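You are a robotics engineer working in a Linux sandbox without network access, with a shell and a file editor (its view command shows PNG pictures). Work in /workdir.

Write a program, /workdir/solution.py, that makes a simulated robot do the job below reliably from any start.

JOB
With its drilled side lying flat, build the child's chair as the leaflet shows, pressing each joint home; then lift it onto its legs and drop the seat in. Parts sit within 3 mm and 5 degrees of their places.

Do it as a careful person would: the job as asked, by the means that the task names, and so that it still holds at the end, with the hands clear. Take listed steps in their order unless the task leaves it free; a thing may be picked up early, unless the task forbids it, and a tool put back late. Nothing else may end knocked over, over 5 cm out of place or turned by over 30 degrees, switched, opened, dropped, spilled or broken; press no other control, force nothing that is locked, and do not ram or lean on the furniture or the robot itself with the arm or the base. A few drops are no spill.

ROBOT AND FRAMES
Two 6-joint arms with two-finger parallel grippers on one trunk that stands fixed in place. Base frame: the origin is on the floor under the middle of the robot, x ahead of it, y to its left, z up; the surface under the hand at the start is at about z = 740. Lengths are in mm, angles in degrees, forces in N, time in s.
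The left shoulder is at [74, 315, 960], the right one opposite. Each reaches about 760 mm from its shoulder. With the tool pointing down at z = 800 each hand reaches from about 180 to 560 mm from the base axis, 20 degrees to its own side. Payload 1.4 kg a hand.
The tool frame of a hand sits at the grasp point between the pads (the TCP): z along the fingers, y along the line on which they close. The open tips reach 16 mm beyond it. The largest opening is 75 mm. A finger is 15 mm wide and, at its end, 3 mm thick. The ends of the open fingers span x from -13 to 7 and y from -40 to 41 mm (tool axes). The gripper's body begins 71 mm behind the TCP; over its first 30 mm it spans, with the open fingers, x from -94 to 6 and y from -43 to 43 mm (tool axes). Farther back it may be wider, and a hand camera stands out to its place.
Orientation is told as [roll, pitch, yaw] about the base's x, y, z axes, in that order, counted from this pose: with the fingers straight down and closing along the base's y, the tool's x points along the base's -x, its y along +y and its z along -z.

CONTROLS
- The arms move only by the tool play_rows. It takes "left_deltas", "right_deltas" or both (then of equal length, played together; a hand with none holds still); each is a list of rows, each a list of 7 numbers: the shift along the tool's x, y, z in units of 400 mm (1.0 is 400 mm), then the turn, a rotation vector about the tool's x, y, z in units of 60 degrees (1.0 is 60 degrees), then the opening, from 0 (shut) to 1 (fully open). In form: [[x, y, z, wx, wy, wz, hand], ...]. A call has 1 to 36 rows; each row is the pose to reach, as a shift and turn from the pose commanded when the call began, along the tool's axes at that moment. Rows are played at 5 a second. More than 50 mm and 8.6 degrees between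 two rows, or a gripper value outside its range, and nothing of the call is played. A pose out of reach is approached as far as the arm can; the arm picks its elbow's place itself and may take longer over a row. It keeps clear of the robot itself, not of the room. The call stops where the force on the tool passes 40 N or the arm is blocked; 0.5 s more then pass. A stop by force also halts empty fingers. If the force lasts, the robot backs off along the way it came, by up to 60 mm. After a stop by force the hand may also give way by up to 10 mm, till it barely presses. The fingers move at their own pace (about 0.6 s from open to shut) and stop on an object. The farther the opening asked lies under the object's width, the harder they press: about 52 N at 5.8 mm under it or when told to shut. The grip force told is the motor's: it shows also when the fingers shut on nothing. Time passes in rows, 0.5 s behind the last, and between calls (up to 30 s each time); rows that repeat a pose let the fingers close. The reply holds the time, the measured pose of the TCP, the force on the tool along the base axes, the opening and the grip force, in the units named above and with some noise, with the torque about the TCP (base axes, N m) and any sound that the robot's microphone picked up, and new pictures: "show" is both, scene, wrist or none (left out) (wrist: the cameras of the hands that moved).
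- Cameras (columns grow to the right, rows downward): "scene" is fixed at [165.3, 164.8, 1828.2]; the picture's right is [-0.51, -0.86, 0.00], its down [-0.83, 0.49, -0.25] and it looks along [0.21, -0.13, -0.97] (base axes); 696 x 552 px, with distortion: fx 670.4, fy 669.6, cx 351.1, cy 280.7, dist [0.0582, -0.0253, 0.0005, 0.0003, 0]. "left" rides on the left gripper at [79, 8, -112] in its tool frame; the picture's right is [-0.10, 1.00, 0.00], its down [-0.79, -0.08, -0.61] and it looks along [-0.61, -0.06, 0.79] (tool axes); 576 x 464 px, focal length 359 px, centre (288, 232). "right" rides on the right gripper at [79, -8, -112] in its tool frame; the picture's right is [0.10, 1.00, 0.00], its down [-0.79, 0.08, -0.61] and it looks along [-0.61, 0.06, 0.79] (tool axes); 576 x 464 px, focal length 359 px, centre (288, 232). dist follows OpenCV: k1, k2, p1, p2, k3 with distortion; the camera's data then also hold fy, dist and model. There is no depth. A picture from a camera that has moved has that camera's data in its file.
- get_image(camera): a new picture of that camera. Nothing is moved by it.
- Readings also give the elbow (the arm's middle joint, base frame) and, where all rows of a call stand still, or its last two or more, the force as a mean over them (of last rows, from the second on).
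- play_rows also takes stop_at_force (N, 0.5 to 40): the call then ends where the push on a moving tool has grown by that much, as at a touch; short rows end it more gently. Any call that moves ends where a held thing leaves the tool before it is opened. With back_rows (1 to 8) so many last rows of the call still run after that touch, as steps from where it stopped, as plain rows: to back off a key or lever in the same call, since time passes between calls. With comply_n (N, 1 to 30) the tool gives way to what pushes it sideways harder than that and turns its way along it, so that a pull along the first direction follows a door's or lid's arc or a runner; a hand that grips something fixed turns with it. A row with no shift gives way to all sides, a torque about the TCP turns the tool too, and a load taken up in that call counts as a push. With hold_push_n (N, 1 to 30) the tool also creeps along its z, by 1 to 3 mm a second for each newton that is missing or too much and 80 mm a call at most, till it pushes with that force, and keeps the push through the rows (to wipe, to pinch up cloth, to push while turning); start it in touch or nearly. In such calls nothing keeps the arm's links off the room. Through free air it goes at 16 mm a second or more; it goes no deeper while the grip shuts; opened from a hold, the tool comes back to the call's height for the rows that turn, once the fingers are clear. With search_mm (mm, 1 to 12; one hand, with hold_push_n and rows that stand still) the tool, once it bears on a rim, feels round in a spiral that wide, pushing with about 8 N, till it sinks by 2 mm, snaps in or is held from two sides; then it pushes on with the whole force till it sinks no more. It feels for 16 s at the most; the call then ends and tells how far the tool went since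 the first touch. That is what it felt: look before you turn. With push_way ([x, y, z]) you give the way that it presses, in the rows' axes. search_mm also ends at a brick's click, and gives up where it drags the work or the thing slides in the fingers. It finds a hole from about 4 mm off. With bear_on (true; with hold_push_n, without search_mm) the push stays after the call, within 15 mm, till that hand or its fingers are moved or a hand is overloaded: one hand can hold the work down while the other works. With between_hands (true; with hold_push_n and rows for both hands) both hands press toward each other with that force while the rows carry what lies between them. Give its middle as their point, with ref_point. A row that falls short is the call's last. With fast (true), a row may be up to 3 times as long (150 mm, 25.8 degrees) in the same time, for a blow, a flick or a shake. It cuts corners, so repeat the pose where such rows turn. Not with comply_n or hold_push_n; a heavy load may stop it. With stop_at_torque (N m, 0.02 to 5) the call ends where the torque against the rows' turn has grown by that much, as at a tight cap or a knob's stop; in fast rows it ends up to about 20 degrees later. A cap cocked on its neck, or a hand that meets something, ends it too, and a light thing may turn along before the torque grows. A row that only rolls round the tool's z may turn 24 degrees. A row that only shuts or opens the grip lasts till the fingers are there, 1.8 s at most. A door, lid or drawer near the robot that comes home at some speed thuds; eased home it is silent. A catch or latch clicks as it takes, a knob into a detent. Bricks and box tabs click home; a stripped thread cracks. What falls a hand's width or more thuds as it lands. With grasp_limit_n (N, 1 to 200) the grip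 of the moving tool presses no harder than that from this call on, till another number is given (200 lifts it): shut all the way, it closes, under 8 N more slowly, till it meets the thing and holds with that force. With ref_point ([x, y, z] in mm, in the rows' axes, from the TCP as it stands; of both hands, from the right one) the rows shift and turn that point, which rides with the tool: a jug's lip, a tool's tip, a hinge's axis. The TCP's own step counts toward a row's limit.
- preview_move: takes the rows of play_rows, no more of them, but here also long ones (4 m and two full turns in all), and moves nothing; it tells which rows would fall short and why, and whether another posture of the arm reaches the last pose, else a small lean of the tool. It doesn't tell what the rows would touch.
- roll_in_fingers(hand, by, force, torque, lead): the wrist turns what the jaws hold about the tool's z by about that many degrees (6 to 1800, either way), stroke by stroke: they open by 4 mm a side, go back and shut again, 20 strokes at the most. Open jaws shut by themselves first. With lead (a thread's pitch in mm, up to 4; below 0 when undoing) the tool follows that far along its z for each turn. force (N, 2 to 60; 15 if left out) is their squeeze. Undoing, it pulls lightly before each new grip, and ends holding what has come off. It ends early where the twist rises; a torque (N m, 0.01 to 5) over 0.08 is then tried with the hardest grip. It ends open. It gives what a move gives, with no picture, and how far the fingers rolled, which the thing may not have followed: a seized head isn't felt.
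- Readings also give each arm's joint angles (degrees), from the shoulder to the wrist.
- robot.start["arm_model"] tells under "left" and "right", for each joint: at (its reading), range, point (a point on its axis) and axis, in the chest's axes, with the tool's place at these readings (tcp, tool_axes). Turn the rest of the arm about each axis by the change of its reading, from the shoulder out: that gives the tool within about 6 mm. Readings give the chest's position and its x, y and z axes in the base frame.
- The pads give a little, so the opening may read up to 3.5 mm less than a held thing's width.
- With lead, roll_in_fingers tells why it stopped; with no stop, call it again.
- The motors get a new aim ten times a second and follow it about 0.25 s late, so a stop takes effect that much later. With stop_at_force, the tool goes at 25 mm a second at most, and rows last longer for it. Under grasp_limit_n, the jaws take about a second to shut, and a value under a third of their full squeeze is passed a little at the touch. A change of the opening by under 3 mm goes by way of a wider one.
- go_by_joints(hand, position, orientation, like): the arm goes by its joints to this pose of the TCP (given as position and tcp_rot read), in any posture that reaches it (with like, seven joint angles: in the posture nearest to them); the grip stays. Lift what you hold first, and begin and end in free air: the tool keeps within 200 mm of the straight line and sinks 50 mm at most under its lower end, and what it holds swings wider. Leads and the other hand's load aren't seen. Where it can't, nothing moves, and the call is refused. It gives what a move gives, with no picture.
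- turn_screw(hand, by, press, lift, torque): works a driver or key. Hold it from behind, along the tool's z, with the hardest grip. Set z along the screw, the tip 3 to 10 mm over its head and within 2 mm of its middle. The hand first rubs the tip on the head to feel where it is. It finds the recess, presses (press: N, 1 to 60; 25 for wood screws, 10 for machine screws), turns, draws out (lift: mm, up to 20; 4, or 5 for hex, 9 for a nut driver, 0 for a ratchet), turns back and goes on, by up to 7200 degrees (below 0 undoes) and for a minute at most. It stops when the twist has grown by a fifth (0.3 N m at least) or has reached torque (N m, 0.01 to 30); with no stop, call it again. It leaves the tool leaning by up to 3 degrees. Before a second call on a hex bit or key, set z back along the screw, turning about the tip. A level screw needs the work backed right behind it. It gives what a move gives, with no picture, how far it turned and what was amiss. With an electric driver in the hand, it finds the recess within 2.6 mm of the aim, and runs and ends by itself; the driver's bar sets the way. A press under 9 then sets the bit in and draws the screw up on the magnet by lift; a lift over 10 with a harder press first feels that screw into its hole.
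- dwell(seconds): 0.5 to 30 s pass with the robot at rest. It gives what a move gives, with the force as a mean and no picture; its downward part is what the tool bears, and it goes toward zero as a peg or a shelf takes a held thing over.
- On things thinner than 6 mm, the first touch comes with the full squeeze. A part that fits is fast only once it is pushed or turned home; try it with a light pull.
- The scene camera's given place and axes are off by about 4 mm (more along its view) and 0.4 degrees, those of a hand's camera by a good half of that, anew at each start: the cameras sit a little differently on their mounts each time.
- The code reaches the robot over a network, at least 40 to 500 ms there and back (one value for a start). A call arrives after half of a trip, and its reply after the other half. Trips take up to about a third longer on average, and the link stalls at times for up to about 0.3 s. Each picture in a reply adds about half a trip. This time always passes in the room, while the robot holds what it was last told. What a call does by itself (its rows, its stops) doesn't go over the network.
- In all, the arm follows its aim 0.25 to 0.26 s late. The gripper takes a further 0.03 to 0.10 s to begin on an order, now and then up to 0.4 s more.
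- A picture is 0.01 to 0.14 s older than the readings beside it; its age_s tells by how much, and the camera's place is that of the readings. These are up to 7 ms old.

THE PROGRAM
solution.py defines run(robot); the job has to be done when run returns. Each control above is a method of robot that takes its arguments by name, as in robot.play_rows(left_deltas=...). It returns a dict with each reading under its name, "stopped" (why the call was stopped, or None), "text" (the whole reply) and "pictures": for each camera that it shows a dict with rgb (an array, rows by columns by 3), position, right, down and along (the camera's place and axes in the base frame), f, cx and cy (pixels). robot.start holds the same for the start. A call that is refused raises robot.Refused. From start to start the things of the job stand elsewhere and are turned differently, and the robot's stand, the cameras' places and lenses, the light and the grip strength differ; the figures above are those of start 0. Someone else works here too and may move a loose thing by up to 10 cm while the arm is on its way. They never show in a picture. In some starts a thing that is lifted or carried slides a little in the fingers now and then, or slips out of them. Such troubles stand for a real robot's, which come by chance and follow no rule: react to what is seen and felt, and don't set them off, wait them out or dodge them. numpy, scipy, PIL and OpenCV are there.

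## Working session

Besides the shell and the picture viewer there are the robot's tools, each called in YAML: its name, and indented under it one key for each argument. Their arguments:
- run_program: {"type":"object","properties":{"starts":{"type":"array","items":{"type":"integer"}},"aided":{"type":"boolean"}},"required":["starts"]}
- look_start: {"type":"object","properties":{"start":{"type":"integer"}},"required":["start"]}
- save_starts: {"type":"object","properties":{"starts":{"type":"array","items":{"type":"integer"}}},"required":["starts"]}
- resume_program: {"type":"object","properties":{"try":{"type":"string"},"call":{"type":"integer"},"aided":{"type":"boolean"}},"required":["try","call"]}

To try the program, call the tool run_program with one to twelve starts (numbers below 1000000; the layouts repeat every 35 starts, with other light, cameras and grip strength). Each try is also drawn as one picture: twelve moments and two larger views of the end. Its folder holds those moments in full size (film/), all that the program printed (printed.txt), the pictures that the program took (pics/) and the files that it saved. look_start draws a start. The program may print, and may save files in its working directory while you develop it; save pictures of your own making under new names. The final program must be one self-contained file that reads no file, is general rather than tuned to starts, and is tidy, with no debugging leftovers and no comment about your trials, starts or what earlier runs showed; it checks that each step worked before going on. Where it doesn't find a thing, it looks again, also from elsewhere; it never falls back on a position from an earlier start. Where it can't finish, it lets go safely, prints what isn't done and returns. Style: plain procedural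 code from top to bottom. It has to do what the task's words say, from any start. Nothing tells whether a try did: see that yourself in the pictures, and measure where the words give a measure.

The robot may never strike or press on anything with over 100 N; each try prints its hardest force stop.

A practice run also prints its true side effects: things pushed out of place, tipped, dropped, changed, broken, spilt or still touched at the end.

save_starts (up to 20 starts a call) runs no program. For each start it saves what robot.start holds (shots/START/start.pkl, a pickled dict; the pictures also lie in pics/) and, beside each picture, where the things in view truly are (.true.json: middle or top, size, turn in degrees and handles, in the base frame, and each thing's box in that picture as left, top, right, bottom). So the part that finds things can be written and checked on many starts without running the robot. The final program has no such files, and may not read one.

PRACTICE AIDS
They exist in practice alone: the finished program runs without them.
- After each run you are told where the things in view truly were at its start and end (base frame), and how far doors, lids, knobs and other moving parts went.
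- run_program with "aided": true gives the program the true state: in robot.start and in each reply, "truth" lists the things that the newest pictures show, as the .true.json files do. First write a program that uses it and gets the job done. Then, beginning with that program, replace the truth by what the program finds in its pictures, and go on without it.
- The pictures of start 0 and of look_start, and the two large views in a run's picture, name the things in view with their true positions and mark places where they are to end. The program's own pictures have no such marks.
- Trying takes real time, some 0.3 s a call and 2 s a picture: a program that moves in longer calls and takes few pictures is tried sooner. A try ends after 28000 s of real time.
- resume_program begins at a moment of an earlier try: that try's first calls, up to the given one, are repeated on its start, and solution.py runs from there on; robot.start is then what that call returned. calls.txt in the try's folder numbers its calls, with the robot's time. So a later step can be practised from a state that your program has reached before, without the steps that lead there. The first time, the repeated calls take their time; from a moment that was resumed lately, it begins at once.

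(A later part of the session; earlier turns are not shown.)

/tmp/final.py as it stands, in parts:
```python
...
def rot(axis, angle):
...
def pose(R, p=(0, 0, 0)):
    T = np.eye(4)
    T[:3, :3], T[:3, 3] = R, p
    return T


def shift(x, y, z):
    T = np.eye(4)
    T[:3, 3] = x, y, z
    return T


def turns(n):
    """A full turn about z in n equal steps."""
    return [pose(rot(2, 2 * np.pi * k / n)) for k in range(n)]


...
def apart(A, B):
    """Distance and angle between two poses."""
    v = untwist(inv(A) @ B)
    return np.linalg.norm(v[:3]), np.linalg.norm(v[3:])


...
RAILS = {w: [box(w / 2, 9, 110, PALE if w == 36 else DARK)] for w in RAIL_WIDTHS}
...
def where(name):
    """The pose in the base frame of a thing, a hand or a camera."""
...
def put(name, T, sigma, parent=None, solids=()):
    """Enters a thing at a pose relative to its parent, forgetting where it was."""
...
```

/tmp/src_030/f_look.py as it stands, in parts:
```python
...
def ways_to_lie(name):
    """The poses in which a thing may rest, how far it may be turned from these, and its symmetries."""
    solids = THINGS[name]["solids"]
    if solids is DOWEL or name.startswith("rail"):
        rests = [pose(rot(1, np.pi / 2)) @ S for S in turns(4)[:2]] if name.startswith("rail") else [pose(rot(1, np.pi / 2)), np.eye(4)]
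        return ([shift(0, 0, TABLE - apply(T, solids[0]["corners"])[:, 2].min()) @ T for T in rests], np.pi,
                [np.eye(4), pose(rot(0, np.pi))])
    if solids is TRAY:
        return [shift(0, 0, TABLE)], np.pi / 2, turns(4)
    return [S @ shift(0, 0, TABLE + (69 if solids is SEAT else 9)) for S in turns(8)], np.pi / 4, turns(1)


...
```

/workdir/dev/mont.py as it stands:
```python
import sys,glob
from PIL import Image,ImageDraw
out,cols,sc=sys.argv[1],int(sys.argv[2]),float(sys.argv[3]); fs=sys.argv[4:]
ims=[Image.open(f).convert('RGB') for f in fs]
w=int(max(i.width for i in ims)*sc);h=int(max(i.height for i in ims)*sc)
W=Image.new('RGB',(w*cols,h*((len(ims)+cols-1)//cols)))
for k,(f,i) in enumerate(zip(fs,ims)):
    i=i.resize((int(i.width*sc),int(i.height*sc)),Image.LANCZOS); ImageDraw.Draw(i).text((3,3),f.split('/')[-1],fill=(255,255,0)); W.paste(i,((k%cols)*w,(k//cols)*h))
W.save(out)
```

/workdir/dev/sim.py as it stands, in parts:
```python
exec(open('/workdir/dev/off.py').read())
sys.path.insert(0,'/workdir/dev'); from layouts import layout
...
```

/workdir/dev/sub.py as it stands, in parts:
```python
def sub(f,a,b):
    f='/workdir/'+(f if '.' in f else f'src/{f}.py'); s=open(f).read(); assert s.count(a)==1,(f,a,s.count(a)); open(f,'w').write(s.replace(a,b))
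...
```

View /workdir/runs/031_start1006/film.png

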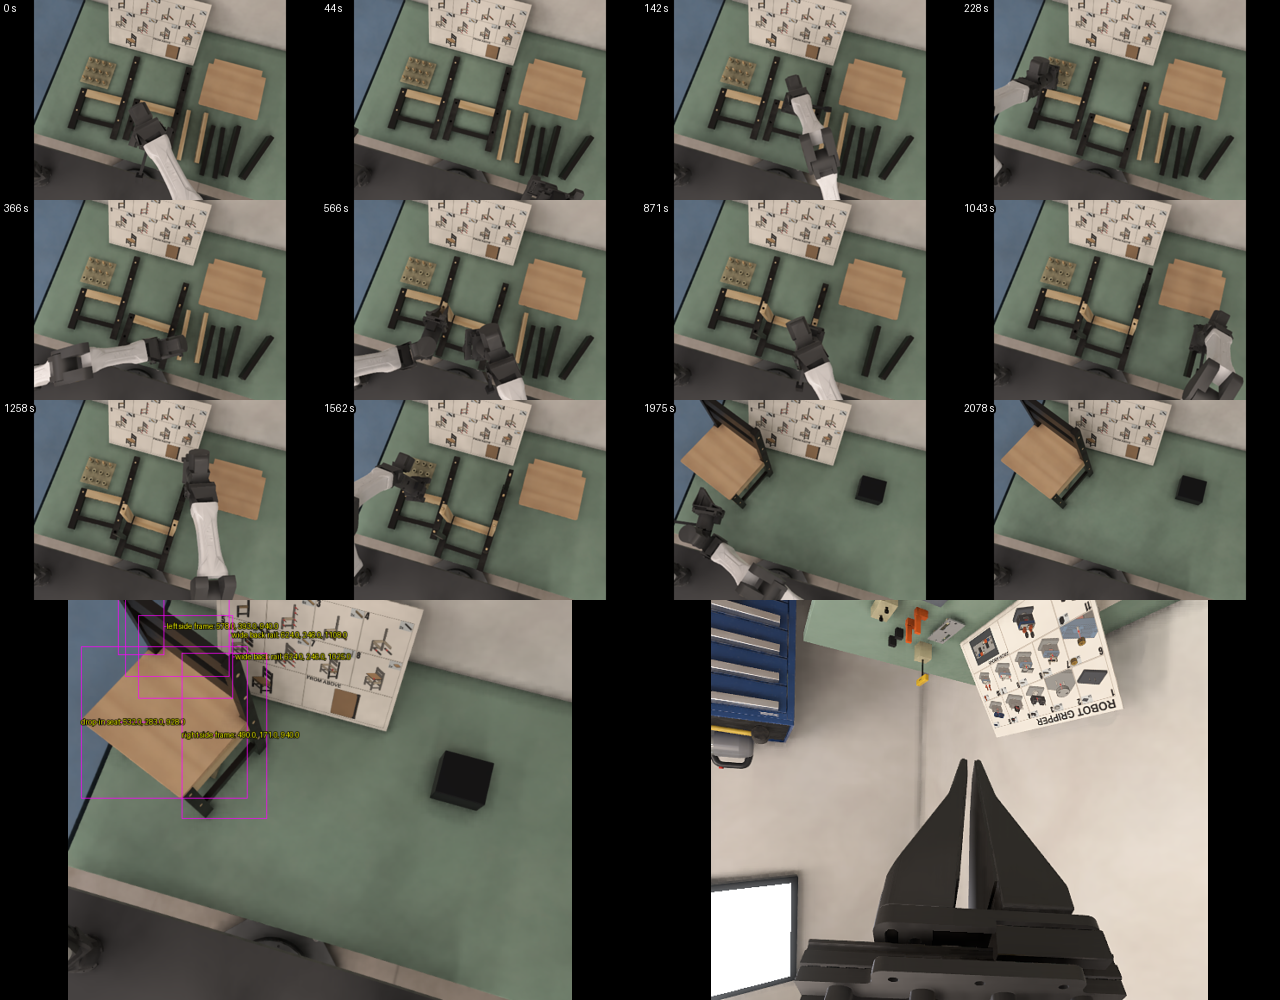

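```bash
cd /workdir && for s in 1000 1001 1002 1003 1004 1005 1006 1007 1008 1009; do echo -n "$s: "; grep go_by runs/031_start$s/calls.txt | awk '{printf "%s(%ss) ",$1,$2}'; echo; done; ls runs/031_start1006/pics/*scene.png | xargs -n1 basename | tr '\n' ' '; echo; ls runs/031_start1006/pics/*.png | head -60 | tail -36| xargs -n1 basename | tr '\n' ' '; cat runs/031_start1006/pics/$(ls runs/031_start1006/pics | grep json | sed -n 40p)
```

```text
1000: 
1001: 
1002: 
1003: 
1004: 
1005: 
1006: 15(94.9s) 524(1771.8s) 
1007: 283(925.0s) 
1008: 445(1453.4s) 451(1475.5s) 454(1479.5s) 457(1483.5s) 460(1487.6s) 463(1494.8s) 468(1504.1s) 472(1511.6s) 
1009: 
000_scene.png 001_scene.png 002_scene.png 003_scene.png 004_scene.png 005_scene.png 006_scene.png 007_scene.png 008_scene.png 022_scene.png 310_scene.png 350_scene.png 581_scene.png 635_scene.png 644_scene.png 653_scene.png 
008_left.png 008_right.png 008_scene.png 011_right.png 013_right.png 017_right.png 022_scene.png 023_right.png 025_right.png 027_right.png 029_right.png 033_right.png 034_right.png 040_right.png 043_left.png 045_left.png 051_left.png 052_left.png 054_left.png 055_left.png 056_left.png 057_left.png 065_left.png 066_left.png 067_left.png 073_left.png 074_left.png 076_left.png 077_left.png 078_left.png 079_left.png 089_left.png 090_left.png 091_left.png 095_left.png 096_left.png {"position": [344.6, 270.0, 828.5], "right": [0.2811, 0.9597, 0.0049], "down": [0.0755, -0.0272, 0.9968], "along": [0.9567, -0.2798, -0.0801], "f": 359.1, "cx": 288.0, "cy": 232.0, "age_s": 0.076}
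```

```bash
cd /workdir && P=runs/031_start1006/pics; ls $P/5[6-9]*.png | xargs -n1 basename | tr '\n' ' '; python3 dev/mont.py v/m.png 4 0.6 $P/013_right.png $P/017_right.png $P/022_scene.png $(ls $P/5[6-8]*.png | head -13)
```

```text
563_right.png 568_right.png 571_left.png 572_left.png 576_left.png 579_left.png 581_scene.png 582_right.png 584_left.png 585_left.png 588_left.png 592_left.png 597_left.png 
```

View /workdir/v/m.png

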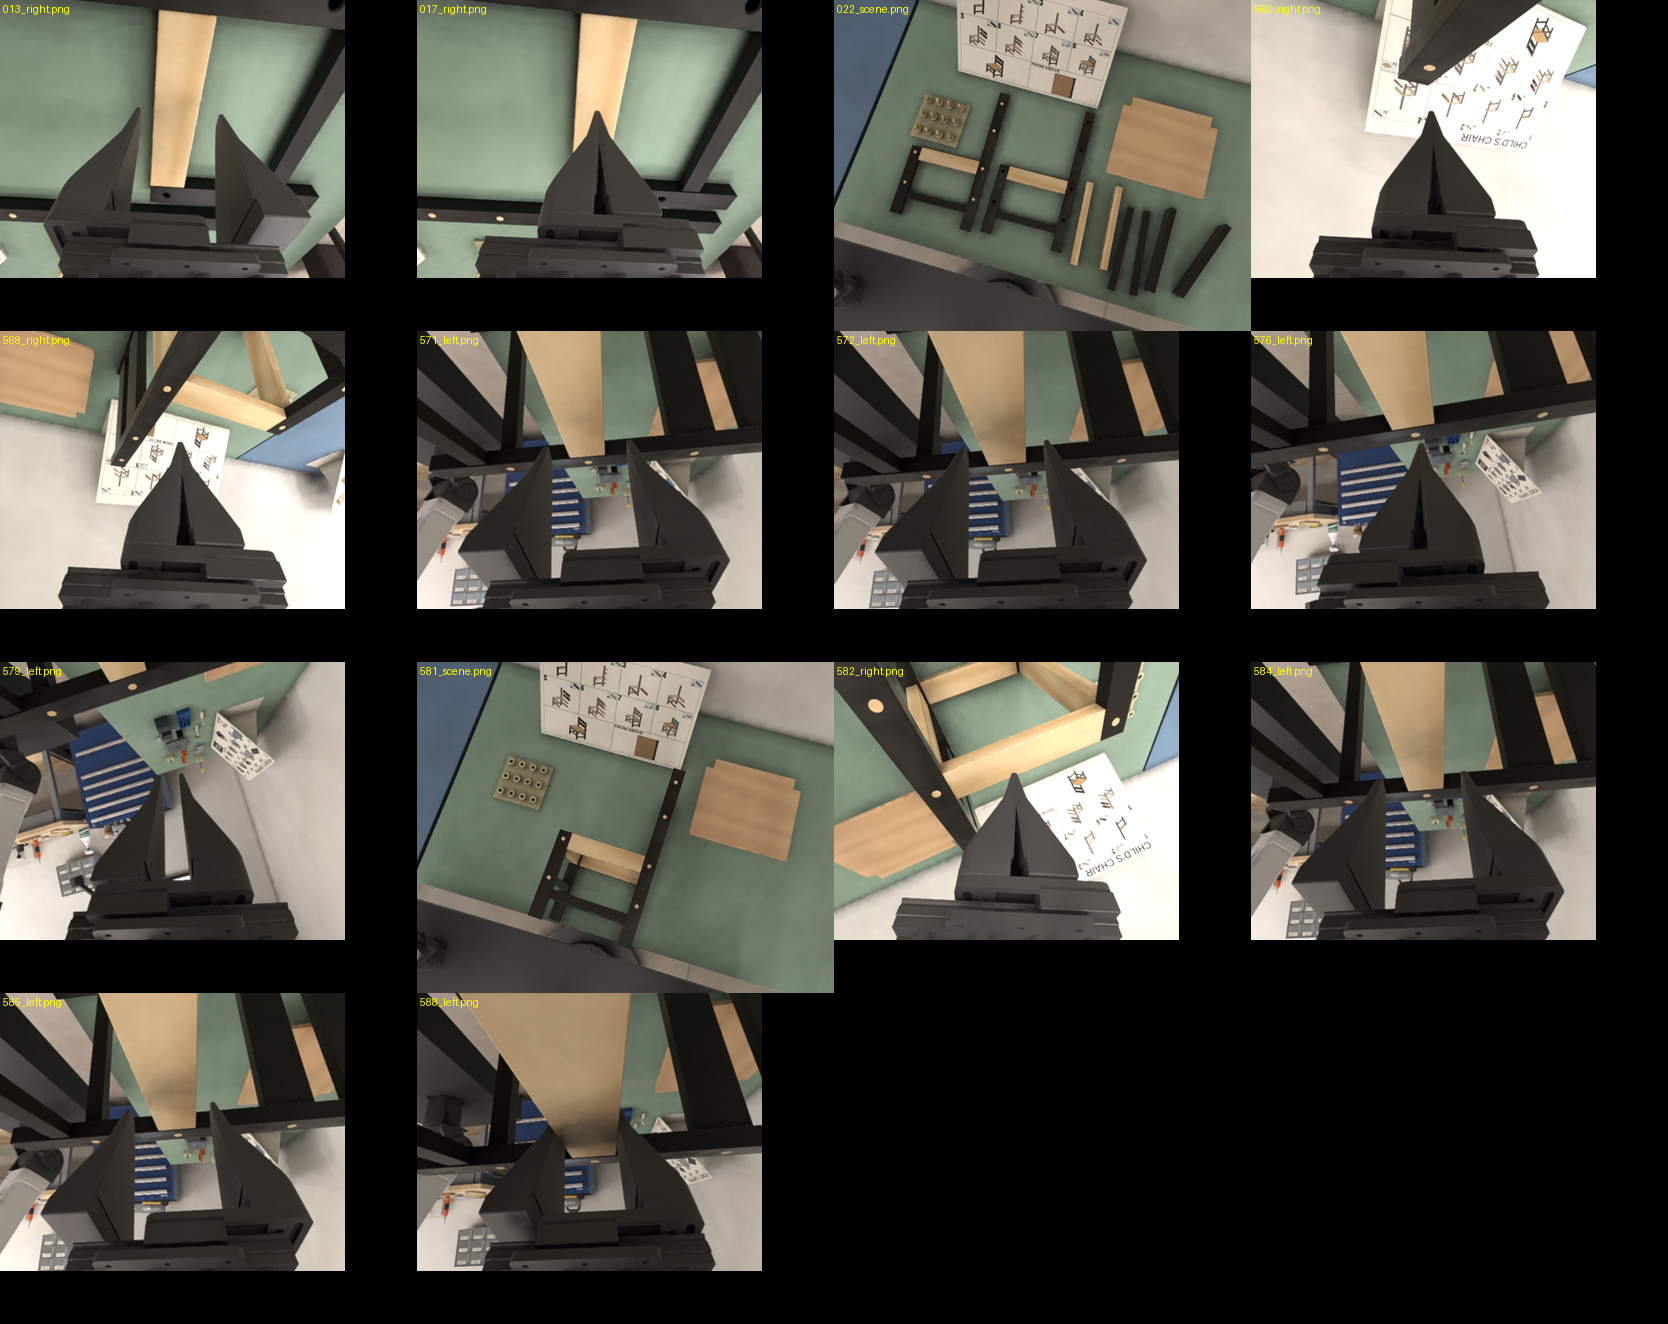

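```bash
cd /workdir && cat dev/off.py | head -40; grep -h " left {" runs/030_start7[37]/notes.txt | cut -c1-260 | head -20; ls runs/030_start73/pics | grep true | tail -3
```

```text
import os; os.environ["OMP_NUM_THREADS"]=os.environ["OPENBLAS_NUM_THREADS"]="1"
import glob,pickle,sys,time
exec(''.join(open(f).read() for f in sorted(glob.glob('/workdir/src/[a-y]_*.py')))+open('/workdir/dev/trace.py').read())
def fresh():
    THINGS.clear(); ARMS.clear(); LENSES.clear(); BELIEF.update(mean=np.zeros(0),cov=np.zeros((0,0)))
[473s c129] left {'snap': False, 'pop': False} [  0.2   -0.2    0.47   0.15   0.2  -17.17] |rail 0 T[371, 71, 869] y75 t0 d[-4.4 -7.1 -0.6] |lower T[399, -25, 749] y-90 t0 d[-5.9 -7.4 -0. ]
[517s c142] left {'snap': True, 'pop': False} [ 0.03 -0.06  0.03  0.05  0.01  0.19] |rail 0 T[369, 72, 868] y90 t0 d[-4.4 -6.5 -0.1] |lower T[397, -24, 749] y-90 t0 d[-5.2 -6.8 -0. ]
[574s c157] left {'snap': False, 'pop': False} [ -0.23  -0.14   0.28   0.15   0.12 -32.15] |rail 1 T[369, -119, 869] y60 t0 d[-6.5 -7.7 -0.5] |lower T[397, -24, 749] y-90 t0 d[-5.6 -6.8  0.1]
[618s c170] left {'snap': True, 'pop': False} [ 0.06 -0.11  0.05 -0.01  0.01 -0.3 ] |rail 1 T[368, -120, 868] y90 t0 d[-6.1 -7.4  0.4] |lower T[396, -24, 749] y-90 t0 d[-5.1 -7.6  0.3]
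[742s c200] left {'snap': True, 'pop': False} [-0.03 -0.03  0.18  0.   -0.    0.27] |- |lower T[396, -24, 749] y-90 t0 d[-5.8 -7.2  0.3]
[806s c217] left {'snap': False, 'pop': False} [ -0.55   0.05  -0.    -0.25  -0.15 104.72] |- |lower T[396, -24, 749] y-90 t0 d[-6.  -7.7  0.3]
[850s c229] left {'snap': True, 'pop': False} [   0.17   -0.      0.      0.03    0.   -179.07] |- |lower T[396, -24, 749] y-90 t0 d[-5.6 -7.2  0.1]
[912s c246] left {'snap': False, 'pop': False} [ -0.15   0.52   0.15  -0.17  -0.16 -46.26] |- |lower T[396, -24, 749] y-90 t0 d[-5.2 -6.9  0.2]
[959s c259] left {'snap': True, 'pop': False} [ 0.11 -0.06 -0.    0.01  0.01  0.49] |- |lower T[395, -25, 749] y-90 t0 d[ 1.  -8.3  0.4]
[1015s c274] left {'snap': False, 'pop': False} [ 0.16  0.19  0.    0.    0.15 89.86] |rail 4 T[480, -121, 869] y-180 t0 d[-7.2 -7.5 -0.6] |lower T[395, -25, 749] y-90 t0 d[-7.  -7.4  0.5]
[1064s c288] left {'snap': True, 'pop': False} [ 0.02 -0.1  -0.03  0.02  0.    0.41] |rail 4 T[480, -121, 868] y91 t0 d[-7.3 -7.4  0.3] |lower T[394, -25, 749] y-90 t0 d[-5.7 -6.9  0.3]
[468s c124] left {'snap': False, 'pop': False} [ -0.85   1.75   0.13  -0.85   0.62 120.61] |rail 0 T[383, 7, 869] y-147 t0 d[-5.5 -3.6 -0.9] |lower T[416, -88, 749] y-87 t0 d[-4.9 -5.   0. ]
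[509s c136] left {'snap': True, 'pop': False} [   0.08   -0.03   -0.04   -0.01    0.04 -179.99] |rail 0 T[382, 5, 868] y-87 t0 d[-4.2 -4.8 -0.1] |lower T[415, -90, 749] y-87 t0 d[-4.6 -4.4  0.1]
[573s c155] left {'snap': False, 'pop': False} [ 0.01 -0.62  0.15  0.25 -0.37 74.8 ] |rail 1 T[393, -187, 869] y168 t0 d[-6.  -5.8 -0.8] |lower T[415, -90, 749] y-87 t0 d[-4.8 -4.9  0.1]
[620s c168] left {'snap': True, 'pop': False} [-0.1  -0.03 -0.02 -0.01 -0.01  0.15] |rail 1 T[391, -187, 868] y93 t0 d[-5.5 -5.2  0.1] |lower T[414, -90, 749] y-87 t0 d[-4.8 -5.1  0.1]
[750s c201] left {'snap': True, 'pop': False} [-0.02  0.01  0.13 -0.   -0.   -0.16] |rail 2 T[294, 0, 868] y93 t0 d[-5.  -4.3  0.3] |lower T[414, -90, 749] y-87 t0 d[-5.9 -5.2  0.2]
[812s c217] left {'snap': False, 'pop': False} [-0.23  0.33  0.   -0.2   0.02 74.7 ] |rail 3 T[304, -192, 869] y168 t0 d[-5.7 -4.5 -0.7] |lower T[414, -90, 749] y-87 t0 d[-4.7 -6.   0.3]
[859s c230] left {'snap': True, 'pop': False} [-0.06 -0.13 -0.05  0.02 -0.01 -0.32] |rail 3 T[304, -192, 868] y93 t0 d[-6.2 -4.4  0.1] |lower T[414, -90, 749] y-87 t0 d[-5.4 -5.4  0.2]
[984s c261] left {'snap': False, 'pop': False} [ 0.36  9.8  -0.11 -5.    1.46 31.58] |- |lower T[416, -89, 749] y-86 t0 d[-4.6 -5.1  0.3]
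[1027s c273] left {'snap': True, 'pop': False} [-0.02  0.01 -0.06  0.02 -0.01 -0.44] |- |lower T[416, -88, 749] y-86 t0 d[-4.9 -5.4  0.3]
```

```bash
cd /workdir && cat dev/mk.sh dev/full.py; ls dev src; cat dev/z_dev.py 2>/dev/null | head -80
```

```text
#!/bin/bash
# usage: mk.sh experiment.py
cd /workdir; (echo 'import os; os.environ["OMP_NUM_THREADS"]=os.environ["OPENBLAS_NUM_THREADS"]="1"'; cat src/[a-y]_*.py dev/trace.py dev/$1; cat <<'F'

def run(robot):
    import traceback
    t0=_time.time()
    try: main(Logged(robot))
    except Exception: note(traceback.format_exc()); print(traceback.format_exc()[-500:])
    finally:
        import resource; note('wall',_time.time()-t0,'cpu',_time.process_time(),'rss',resource.getrusage(resource.RUSAGE_SELF).ru_maxrss//1024); checkpoint('end'); _pk.dump((robot.start,DEV['log']),open('log.pkl','wb'))
F
) > solution.py; python3 -m py_compile solution.py
main = run
dev:
a.py
all.sh
c1.py
calls.py
dims.py
e1.py
e10.py
e11.py
e12.py
e13.py
e2.py
e3.py
e4.py
e5.py
e6.py
e7.py
e8.py
e9.py
eb.py
endall.sh
endsim.py
f1.py
f2.py
f2b.py
f3.py
f4.py
fake.py
final.sh
full.py
g1.py
h1.py
k0.py
kin.py
l1.py
l2.py
layouts.py
mk.sh
mont.py
obs0.pkl
obs1.pkl
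obs2.pkl
off.py
pic.py
r1.py
r2.py
railerr.py
rr.py
sim.py
slides.py
sub.py
sum.sh
t1.py
t2.py
t3.py
t4.py
trace.py
vis0.py
wall.py

src:
a_geometry.py
b_arm.py
c_belief.py
d_vision.py
d_zfind.py
e_motion.py
f_look.py
g_handle.py
h_build.py
i_run.py
```

```bash
cd /workdir && cat dev/railerr.py; cat dev/trace.py; python3 - <<'E'
import re,glob,numpy as np
snap=[];nos=[]
for f in sorted(glob.glob('runs/0[23][0-9]_*/notes.txt')):
    for l in open(f):
        m=re.search(r"left \{'snap': (\w+).*?\[(.*?)\] \|rail (\d) T\[.*?\] y(-?\d+) t(\d+).*?lower T\[.*?\] y(-?\d+)",l)
        if m:
            d=(int(m[4])-int(m[6])+90)%180-90
            (snap if m[1]=='True' else nos).append((d,int(m[3]),f[5:18]))
print(np.unique([s[0] for s in snap],return_counts=True))
print([s for s in snap if abs(s[0])>2])
print(sorted([s[:2] for s in nos if abs(s[0])<20]))
print(sorted([s[:2] for s in nos if abs(s[0])>80 and s[1] in (2,3)]))
E
```

```text
import re,glob,sys,numpy as np
for R in sorted(sum((glob.glob(f'/workdir/runs/{p}_*') for p in sys.argv[1:]),[])):
    plan=None; first=True; out=[]
    for l in open(R+'/notes.txt'):
        m=re.search(r'plan (rail \d) (\w+) \S+ \d+ \[(.*?)\] \[(.*?)\]',l)
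        if m: plan=(m[1],m[2],np.array(m[3].split(),float),np.array(m[4].split(),float)); last=None; ev=''; sh=[]
        if plan and 'view' in l and plan[1] in l:
            m=re.search(plan[0]+r':([\d.]+)',l)
            if m: sh.append(float(m[1]))
        if plan and ' look ' in l and plan[0] in l:
            d=re.findall(r' d\[(.*?)\]',l)
            if len(d)==2: last=np.array(d[0].split(),float)-np.array(d[1].split(),float)
        if plan and ('SLID' in l): ev+=' NS' if 'NOT' in l else ' SLID'
        if plan and 'entered' in l and last is not None:
            lean=np.degrees(np.arccos(-plan[2][2]))
            if np.hypot(*last[:2])>2.2 or ev or min(sh,default=1)<.65: print(R[-11:],plan[0],plan[1],f'lean {lean:.0f} z {plan[3][2]:.0f}',last.round(1),ev,sh)
            plan=None
import pickle as _pk, time as _time
DEV={'n':0,'log':[],'draw':True,'out':None,'t':0}
np.set_printoptions(precision=2,suppress=True,linewidth=220)
def note(*a):
    if DEV['out'] is None: DEV['out']=open('notes.txt','w',buffering=1)
    print(f"[{DEV['t']:.0f}s c{len(DEV['log'])}]",*[(round(float(x),2) if isinstance(x,(float,np.floating)) else x) for x in a],file=DEV['out'])
def trace_view(view,shares):
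    DEV['n']+=1
    note('  view',DEV['n'],view['camera'],len(shares),' '.join(f'{k}:{v:.2f}' for k,v in shares.items() if (v<.7 and THINGS[k]['parent']!='tray') or THINGS[k]['parent'] in ARMS))
    if not DEV['draw']: return
    names=[n for n in bodies() if THINGS[n]['solids'][0]['colour']!=OTHER]
    im=cv2.resize((255*(view['rgb']/255)**.7).astype('u1'),None,fx=1.5,fy=1.5,interpolation=cv2.INTER_CUBIC)[...,::-1].copy()
    if names:
        l=outline(view,names)
        if len(l['X']):
            t,g=find_edges(view,l['pixels'],l['normals'],l['kind'],3)
            for p,ok in zip(l['pixels'],g&(abs(t)<1.5)): cv2.circle(im,tuple(int(x) for x in (((p+.5)*1.5-.5)*16)),14,(0,255,0) if ok else (0,0,255),-1,cv2.LINE_AA,4)
    cv2.imwrite(f"v{DEV['n']:03d}_{view['camera']}.jpg",im,[cv2.IMWRITE_JPEG_QUALITY,85])
def dump_state():
    return _pk.dumps(({k:{a:b for a,b in v.items() if a!='solids'} for k,v in THINGS.items()},{k:solid_key(v['solids']) for k,v in THINGS.items()},ARMS,LENSES,BELIEF,globals().get('JOB')))
def _named(): return dict(FRAME=FRAME,DOWEL=DOWEL,TRAY=TRAY,SEAT=SEAT,TRUNK=TRUNK,SEAT_STAND=SEAT_STAND,**{f'R{w}':v for w,v in RAILS.items()})
def solid_key(s):
    for k,v in _named().items():
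        if s is v: return k
    return s
def load_state(b):
    t,s,a,l,be,j=_pk.loads(b); THINGS.clear(); THINGS.update(t); ARMS.update({h:dict({'adrift':False,'spare':17},**v) for h,v in a.items()}); LENSES.update(l); BELIEF.update(be)
    if j is not None: JOB.update(j)
    for k in t: THINGS[k]['solids']=_named()[s[k]] if isinstance(s[k],str) else s[k]
def checkpoint(tag=''):
    note('CHECKPOINT',tag); open(f"state{len(DEV['log']):04d}.pkl",'wb').write(dump_state())
class Logged:
    def __init__(s,r): s.r=r; s.start=r.start; s.Refused=r.Refused
    def __getattr__(s,k):
        def f(**kw):
            r=getattr(s.r,k)(**kw); DEV['t']=r.get('time',DEV['t']); DEV['log'].append((k,kw,{a:b for a,b in r.items() if a!='pictures'}))
            if r.get('truth'): DEV['truth']=r['truth']
            ex=[l for l in r['text'].split('\n') if not l.startswith(('time','left_','right_','chest','left joints','right joints','stops so far'))]
            if ex and k!='get_image': note('   >>',' | '.join(ex))
            return r
        return f
def truth(name):
    T=where(name); key={'dowel':'dowel','lower':'left side','upper':'right side','seat':'drop-in','tray':'zzz'}.get(name.split()[0]) or {36:'pine',18:'thin',48:'wide'}[RAIL_WIDTHS[int(name[-1])]]
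    c=[t for t in DEV.get('truth',[]) if key in t['name']]
    if not c: return '|-'
    t=min(c,key=lambda t:np.linalg.norm(t['centre']-T[:3,3]))
    if np.linalg.norm(t['centre']-T[:3,3])>30 and ' ' in name: return '|-'
    return f"|{name} T{[int(x) for x in t['centre']]} y{t['yaw']:.0f} t{t['tilt']} d{(T[:3,3]-t['centre']).round(1)}"
def resume(robot,path):
    load_state(open('/workdir/runs/'+path,'rb').read()); take_readings(robot.start)
(array([-90,  -3,  -2,  -1,   0,   1,   4,  89]), array([  4,   1,   1,  34, 102,  25,   1,   1]))
[(4, 1, '027_start91/n'), (-3, 0, '027_start93/n'), (89, 3, '028_start60/n'), (-90, 3, '028_start61/n'), (-90, 2, '028_start63/n'), (-90, 3, '029_start70/n'), (-90, 3, '029_start71/n')]
[(-16, 0), (-16, 2), (-16, 2), (-15, 0), (-15, 0), (-15, 0), (-15, 0), (-14, 0), (-13, 0), (15, 1), (15, 1), (15, 1)]
[(-90, 2), (-90, 2), (-90, 3), (-90, 3), (-90, 3), (-89, 3), (87, 3), (89, 2), (89, 3)]
```

```bash
cd /workdir && for r in 028_start60 028_start61 028_start63 029_start70 029_start71; do echo == $r; grep -E "found again rail [23]|SETBACK fit_rail \([23]" runs/$r/notes.txt | cut -c1-200; done; for r in 027_start91:1 027_start93:0; do echo == $r; grep -v -E " ease |view|cand" runs/${r%:*}/notes.txt | awk "/STEP fit_rail \(${r#*:}/{p=1} /CHECKPOINT fit_rail/{if(p)exit} p" | cut -c1-230; done
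python3 - <<'E'
import pickle,glob
for f in sorted(glob.glob('/workdir/runs/030_*/log.pkl')):
    s,log=pickle.load(open(f,'rb'))
    out={}
    for k,kw,r in log[-45:]:
        for t in r.get('truth') or []:
            if 'rail' in t['name'] or 'stretch' in t['name']:
                out.setdefault((t['name'][:4],round(t['centre'][2]/10)),[]).append(t['foot_top_z'][1]-t['foot_top_z'][0])
    print(f[14:26],{k:sorted(set(v[-8:])) for k,v in out.items() if len(v)>4})
E
```

```text
== 028_start60
[728s c201] SETBACK fit_rail (3,) rail 3 is not where it was
[746s c205] found again rail 3 True [ 353.87 -306.85  748.98] [ 432.31 -331.31  749.  ] |rail 3 T[430, -330, 749] y-87 t90 d[ 2.3 -1.3  0. ]
== 028_start61
[699s c201] SETBACK fit_rail (3,) rail 3 is not where it was
[715s c205] found again rail 3 True [ 344.99 -295.52  748.94] [ 388.67 -264.11  749.  ] |rail 3 T[384, -265, 749] y-90 t90 d[4.7 0.9 0. ]
== 028_start63
[528s c172] found again rail 2 True [ 427.8  -262.34  748.97] [ 427.61 -262.41  749.  ] |rail 2 T[433, -260, 749] y-86 t90 d[-5.4 -2.4 -0. ]
== 029_start70
[730s c206] SETBACK fit_rail (3,) rail 3 is not where it was
[751s c210] found again rail 3 True [ 335.07 -305.83  749.02] [ 402.65 -274.29  749.  ] |rail 3 T[403, -272, 749] y-94 t90 d[-0.3 -2.3  0. ]
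== 029_start71
[504s c155] SETBACK fit_rail (2,) no arm can take rail 2 to its dowel
[645s c193] SETBACK fit_rail (3,) rail 3 has slipped out of the fingers
[661s c198] found again rail 3 True [ 314.23 -359.28  788.87] [ 312.06 -358.26  749.  ] |rail 3 T[313, -352, 749] y-90 t90 d[-0.9 -6.3 -0. ]
== 027_start91:1
[451s c135] STEP fit_rail (1,)
[451s c135] plan rail 1 right 2.22 17 [1. 0. 0.] [ -2.   0. -90.] [-56.  20. 139.  21.   4. 111.] [ 25.  39. 104.  36.   2.  24.]
[487s c138] doubt [0.3  0.13 0.4 ]
[491s c140] grasped rail 1 17.4 |rail 1 T[276, -145, 758] y-91 t90 d[2.2 3.1 0. ]
[494s c141] lifted |rail 1 T[275, -145, 795] y-91 t90 d[2.9 2.7 0. ] [ 367.92 -144.22  797.45] [-4.6 -1.  -1.5] (array([90.27,  0.23,  2.34]), np.float64(0.769824))
[506s c143] hover [-39.28  -1.02  -0.39  -0.2    0.01  -0.64] |rail 1 T[332, -492, 798] y102 t90 d[ 3.   2.4 -0.7]
[511s c145] down [-0.16 -0.53 -0.11  0.22  0.13 -0.11] |rail 1 T[333, -490, 759] y101 t90 d[ 2.1  0.9 -0.8]
[515s c147] plan rail 1 right 0.94 17 [ 0.97  0.   -0.26] [-2.  0. 90.] [ 65.   3. 134. -15.  62.  29.] [-18.  63.  65.  66.  10. -31.]
[527s c149] doubt [0.26 0.16 0.51]
[532s c151] grasped rail 1 17.4 |rail 1 T[333, -490, 758] y102 t90 d[2.2 2.1 0. ]
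[534s c152] lifted |rail 1 T[332, -490, 805] y102 t90 d[2.2 2.2 0.5] [ 422.42 -469.16  807.64] [-6.   1.9 -2.3] (array([86.91, -0.48, 26.55]), np.float64(0.769824))
[548s c154]    >> left hand out of reach, approached as far as the arm can: row 15 (row 15: the arm would meet the robot's body; short by 8.0 mm and 1.0 degrees)
[550s c156]    >> left hand out of reach, approached as far as the arm can: row 1 (row 1: the arm would meet the robot's body; short by 3.0 mm and 1.0 degrees)
[552s c158]    >> left hand out of reach, approached as far as the arm can: row 2 (row 2: the arm would meet the robot's body; short by 7.0 mm and 1.0 degrees)
[552s c158] SETBACK fit_rail (1,) the left arm is held up on its way
[552s c158] CHECKPOINT setback
[572s c163] hover [-39.16  -0.88   0.72   0.48  -0.66  -0.24] |rail 1 T[333, -490, 797] y101 t89 d[3.1 1.4 0.2]
[577s c165] down [-0.93 -0.34 -0.58 -0.03  0.18 -0.14] |rail 1 T[332, -489, 758] y102 t90 d[2.7 0.7 1. ]
[581s c167] REVIEW []
[586s c169] plan rail 1 right 1.19 17 [ 0.97  0.   -0.26] [-2.  0. 90.] [ 65.   3. 134. -15.  62.  28.] [-18.  62.  65.  66.  10. -31.]
[595s c171] doubt [0.24 0.15 0.49]
[600s c173] grasped rail 1 17.4 |rail 1 T[332, -489, 758] y102 t90 d[2.8 1.3 0.1]
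[602s c174] lifted |rail 1 T[331, -489, 804] y102 t90 d[2.7 1.6 0.5] [ 422.58 -468.96  807.32] [-0.9  0.4 -1. ] (array([87.19, -0.18, 26.45]), np.float64(0.769824))
[620s c178] look [ 0.31 -0.82  0.06] [1.35 1.22 0.8 ] |rail 1 T[343, -22, 914] y92 t0 d[  3.4   2.2 -15. ] |lower T[370, 74, 749] y-89 t0 d[ 2.5  3.2 -0.1]
[624s c179] entered [ 0.61 -0.51  8.26] |rail 1 T[343, -22, 898] y91 t0 d[  3.5   2.5 -14.8]
[626s c180] entered [ 1.18 -0.91 -1.69] |rail 1 T[342, -22, 888] y92 t0 d[  4.7   2.2 -14.8]
[631s c182]    >> heard: snap
[631s c182] press 8 [-0.08  0.53  4.47] [338.06 -21.15 958.13]
[636s c185] left {'snap': True, 'pop': False} [-0.13 -0.22  0.06  0.06 -0.02 -0.54] |rail 1 T[338, -28, 868] y93 t0 d[ 3.6  3.3 -0. ] |lower T[368, 67, 749] y-91 t0 d[ 1.1  4.6 -0.1]
== 027_start93:0
[415s c112] STEP fit_rail (0,)
[415s c112] plan rail 0 left 1.41 17 [ 0.97  0.   -0.26] [-2.  0. 90.] [-56.  -1. 140. -27. -53. -22.] [-73.  66.  55.  50. -14. 107.]
[428s c114] doubt [0.21 0.12 0.41]
[433s c116] grasped rail 0 17.6 |rail 0 T[399, -182, 758] y-89 t90 d[-0.   2.5  0.1]
[436s c117] lifted |rail 0 T[399, -180, 799] y-89 t90 d[-0.6  2.6  1.3] [ 308.02 -179.22  801.63] [ 0.2  0.4 -1.6] (array([87.01,  0.11, 25.07]), np.float64(0.769824))
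[460s c122] look [-0.2   0.87 -1.62] [0.56 1.   0.67] |rail 0 T[386, 59, 912] y89 t0 d[ -0.7   2.7 -14.6] |lower T[414, -37, 749] y-90 t0 d[-0.4  2.2  0. ]
[464s c123] entered [-0.51 -0.92  8.3 ] |rail 0 T[386, 57, 898] y89 t0 d[ -0.6   3.5 -14.7]
[467s c124] entered [-0.57  0.32 -2.29] |rail 0 T[386, 58, 887] y89 t0 d[ -0.6   3.5 -14.3]
[473s c126]    >> heard: snap
[473s c126] press 8 [-0.38 -1.47  5.39] [379.99  64.45 956.99]
[478s c129] left {'snap': True, 'pop': False} [-0.09  0.25  0.34 -0.03 -0.    1.55] |rail 0 T[384, 65, 868] y89 t0 d[-1.1  2.8  0.4] |lower T[415, -30, 749] y-88 t0 d[-3.8  1.5  0.1]
030_start100 {('pine', 91): [36.0], ('thin', 82): [18.0], ('wide', 102): [48.0], ('wide', 111): [48.0]}
030_start73/ {('pine', 91): [36.0, 37.0], ('thin', 82): [18.0, 19.0], ('wide', 111): [48.0], ('wide', 102): [48.0]}
030_start77/ {('pine', 91): [36.0], ('wide', 111): [48.0], ('thin', 82): [18.0], ('wide', 102): [48.0]}
030_start78/ {('pine', 91): [36.0, 37.0], ('thin', 82): [18.0], ('wide', 111): [48.0], ('wide', 102): [48.0]}
030_start79/ {('pine', 91): [36.0, 37.0], ('thin', 82): [19.0], ('thin', 83): [19.0], ('wide', 102): [49.0], ('wide', 111): [49.0]}
030_start81/ {('pine', 91): [37.0], ('thin', 82): [18.0, 19.0], ('wide', 111): [48.0], ('wide', 102): [48.0]}
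030_start83/ {('wide', 111): [48.0], ('pine', 91): [36.0], ('thin', 82): [18.0], ('wide', 102): [48.0]}
030_start85/ {('pine', 91): [37.0], ('thin', 82): [18.0, 19.0], ('wide', 111): [48.0], ('wide', 102): [48.0]}
030_start87/ {('pine', 91): [37.0], ('thin', 82): [19.0], ('thin', 83): [19.0], ('wide', 111): [48.0], ('wide', 102): [49.0]}
030_start90/ {('pine', 91): [36.0], ('thin', 82): [18.0], ('wide', 111): [48.0], ('wide', 102): [48.0]}
```

```bash
cd /workdir && python3 - <<'E'
exec(open('/workdir/dev/sub.py').read())
sub('f_look','''                [np.eye(4), pose(rot(0, np.pi))])
''','''                [S @ pose(rot(0, flip)) for S in turns(4 if solids is RAILS[18] else 1) for flip in (0, np.pi)])
''')
E
sed -n '/^def ways_to_lie/,/^def find_again/p' src/f_look.py; python3 - <<'E'
exec(open('/workdir/dev/off.py').read())
put('rail 2',pose(rot(2,.3)@rot(1,np.pi/2),(300,-300,749)),np.zeros(6),solids=RAILS[18])
rests,turn,sy=ways_to_lie('rail 2'); last=where('rail 2')
for r in rests:
    for y in (0,.3,1.2,3.0):
        T=shift(300,-300,0)@pose(rot(2,y))@r
        print(min((T@S for S in sy),key=lambda T:apart(T,last)[1])[2,:3].round(2),end=' ')
E
dev/mk.sh full.py
```

```text
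def ways_to_lie(name):
    """The poses in which a thing may rest, how far it may be turned from these, and its symmetries."""
    solids = THINGS[name]["solids"]
    if solids is DOWEL or name.startswith("rail"):
        rests = [pose(rot(1, np.pi / 2)) @ S for S in turns(4)[:2]] if name.startswith("rail") else [pose(rot(1, np.pi / 2)), np.eye(4)]
        return ([shift(0, 0, TABLE - apply(T, solids[0]["corners"])[:, 2].min()) @ T for T in rests], np.pi,
                [S @ pose(rot(0, flip)) for S in turns(4 if solids is RAILS[18] else 1) for flip in (0, np.pi)])
    if solids is TRAY:
        return [shift(0, 0, TABLE)], np.pi / 2, turns(4)
    return [S @ shift(0, 0, TABLE + (69 if solids is SEAT else 9)) for S in turns(8)], np.pi / 4, turns(1)


def find_again(robot, name, scene):
[-1.  0.  0.] [-1.  0.  0.] [-1.  0.  0.] [-1.  0. -0.] [-1. -0.  0.] [-1. -0.  0.] [-1. -0.  0.] [-1.  0. -0.] 
```

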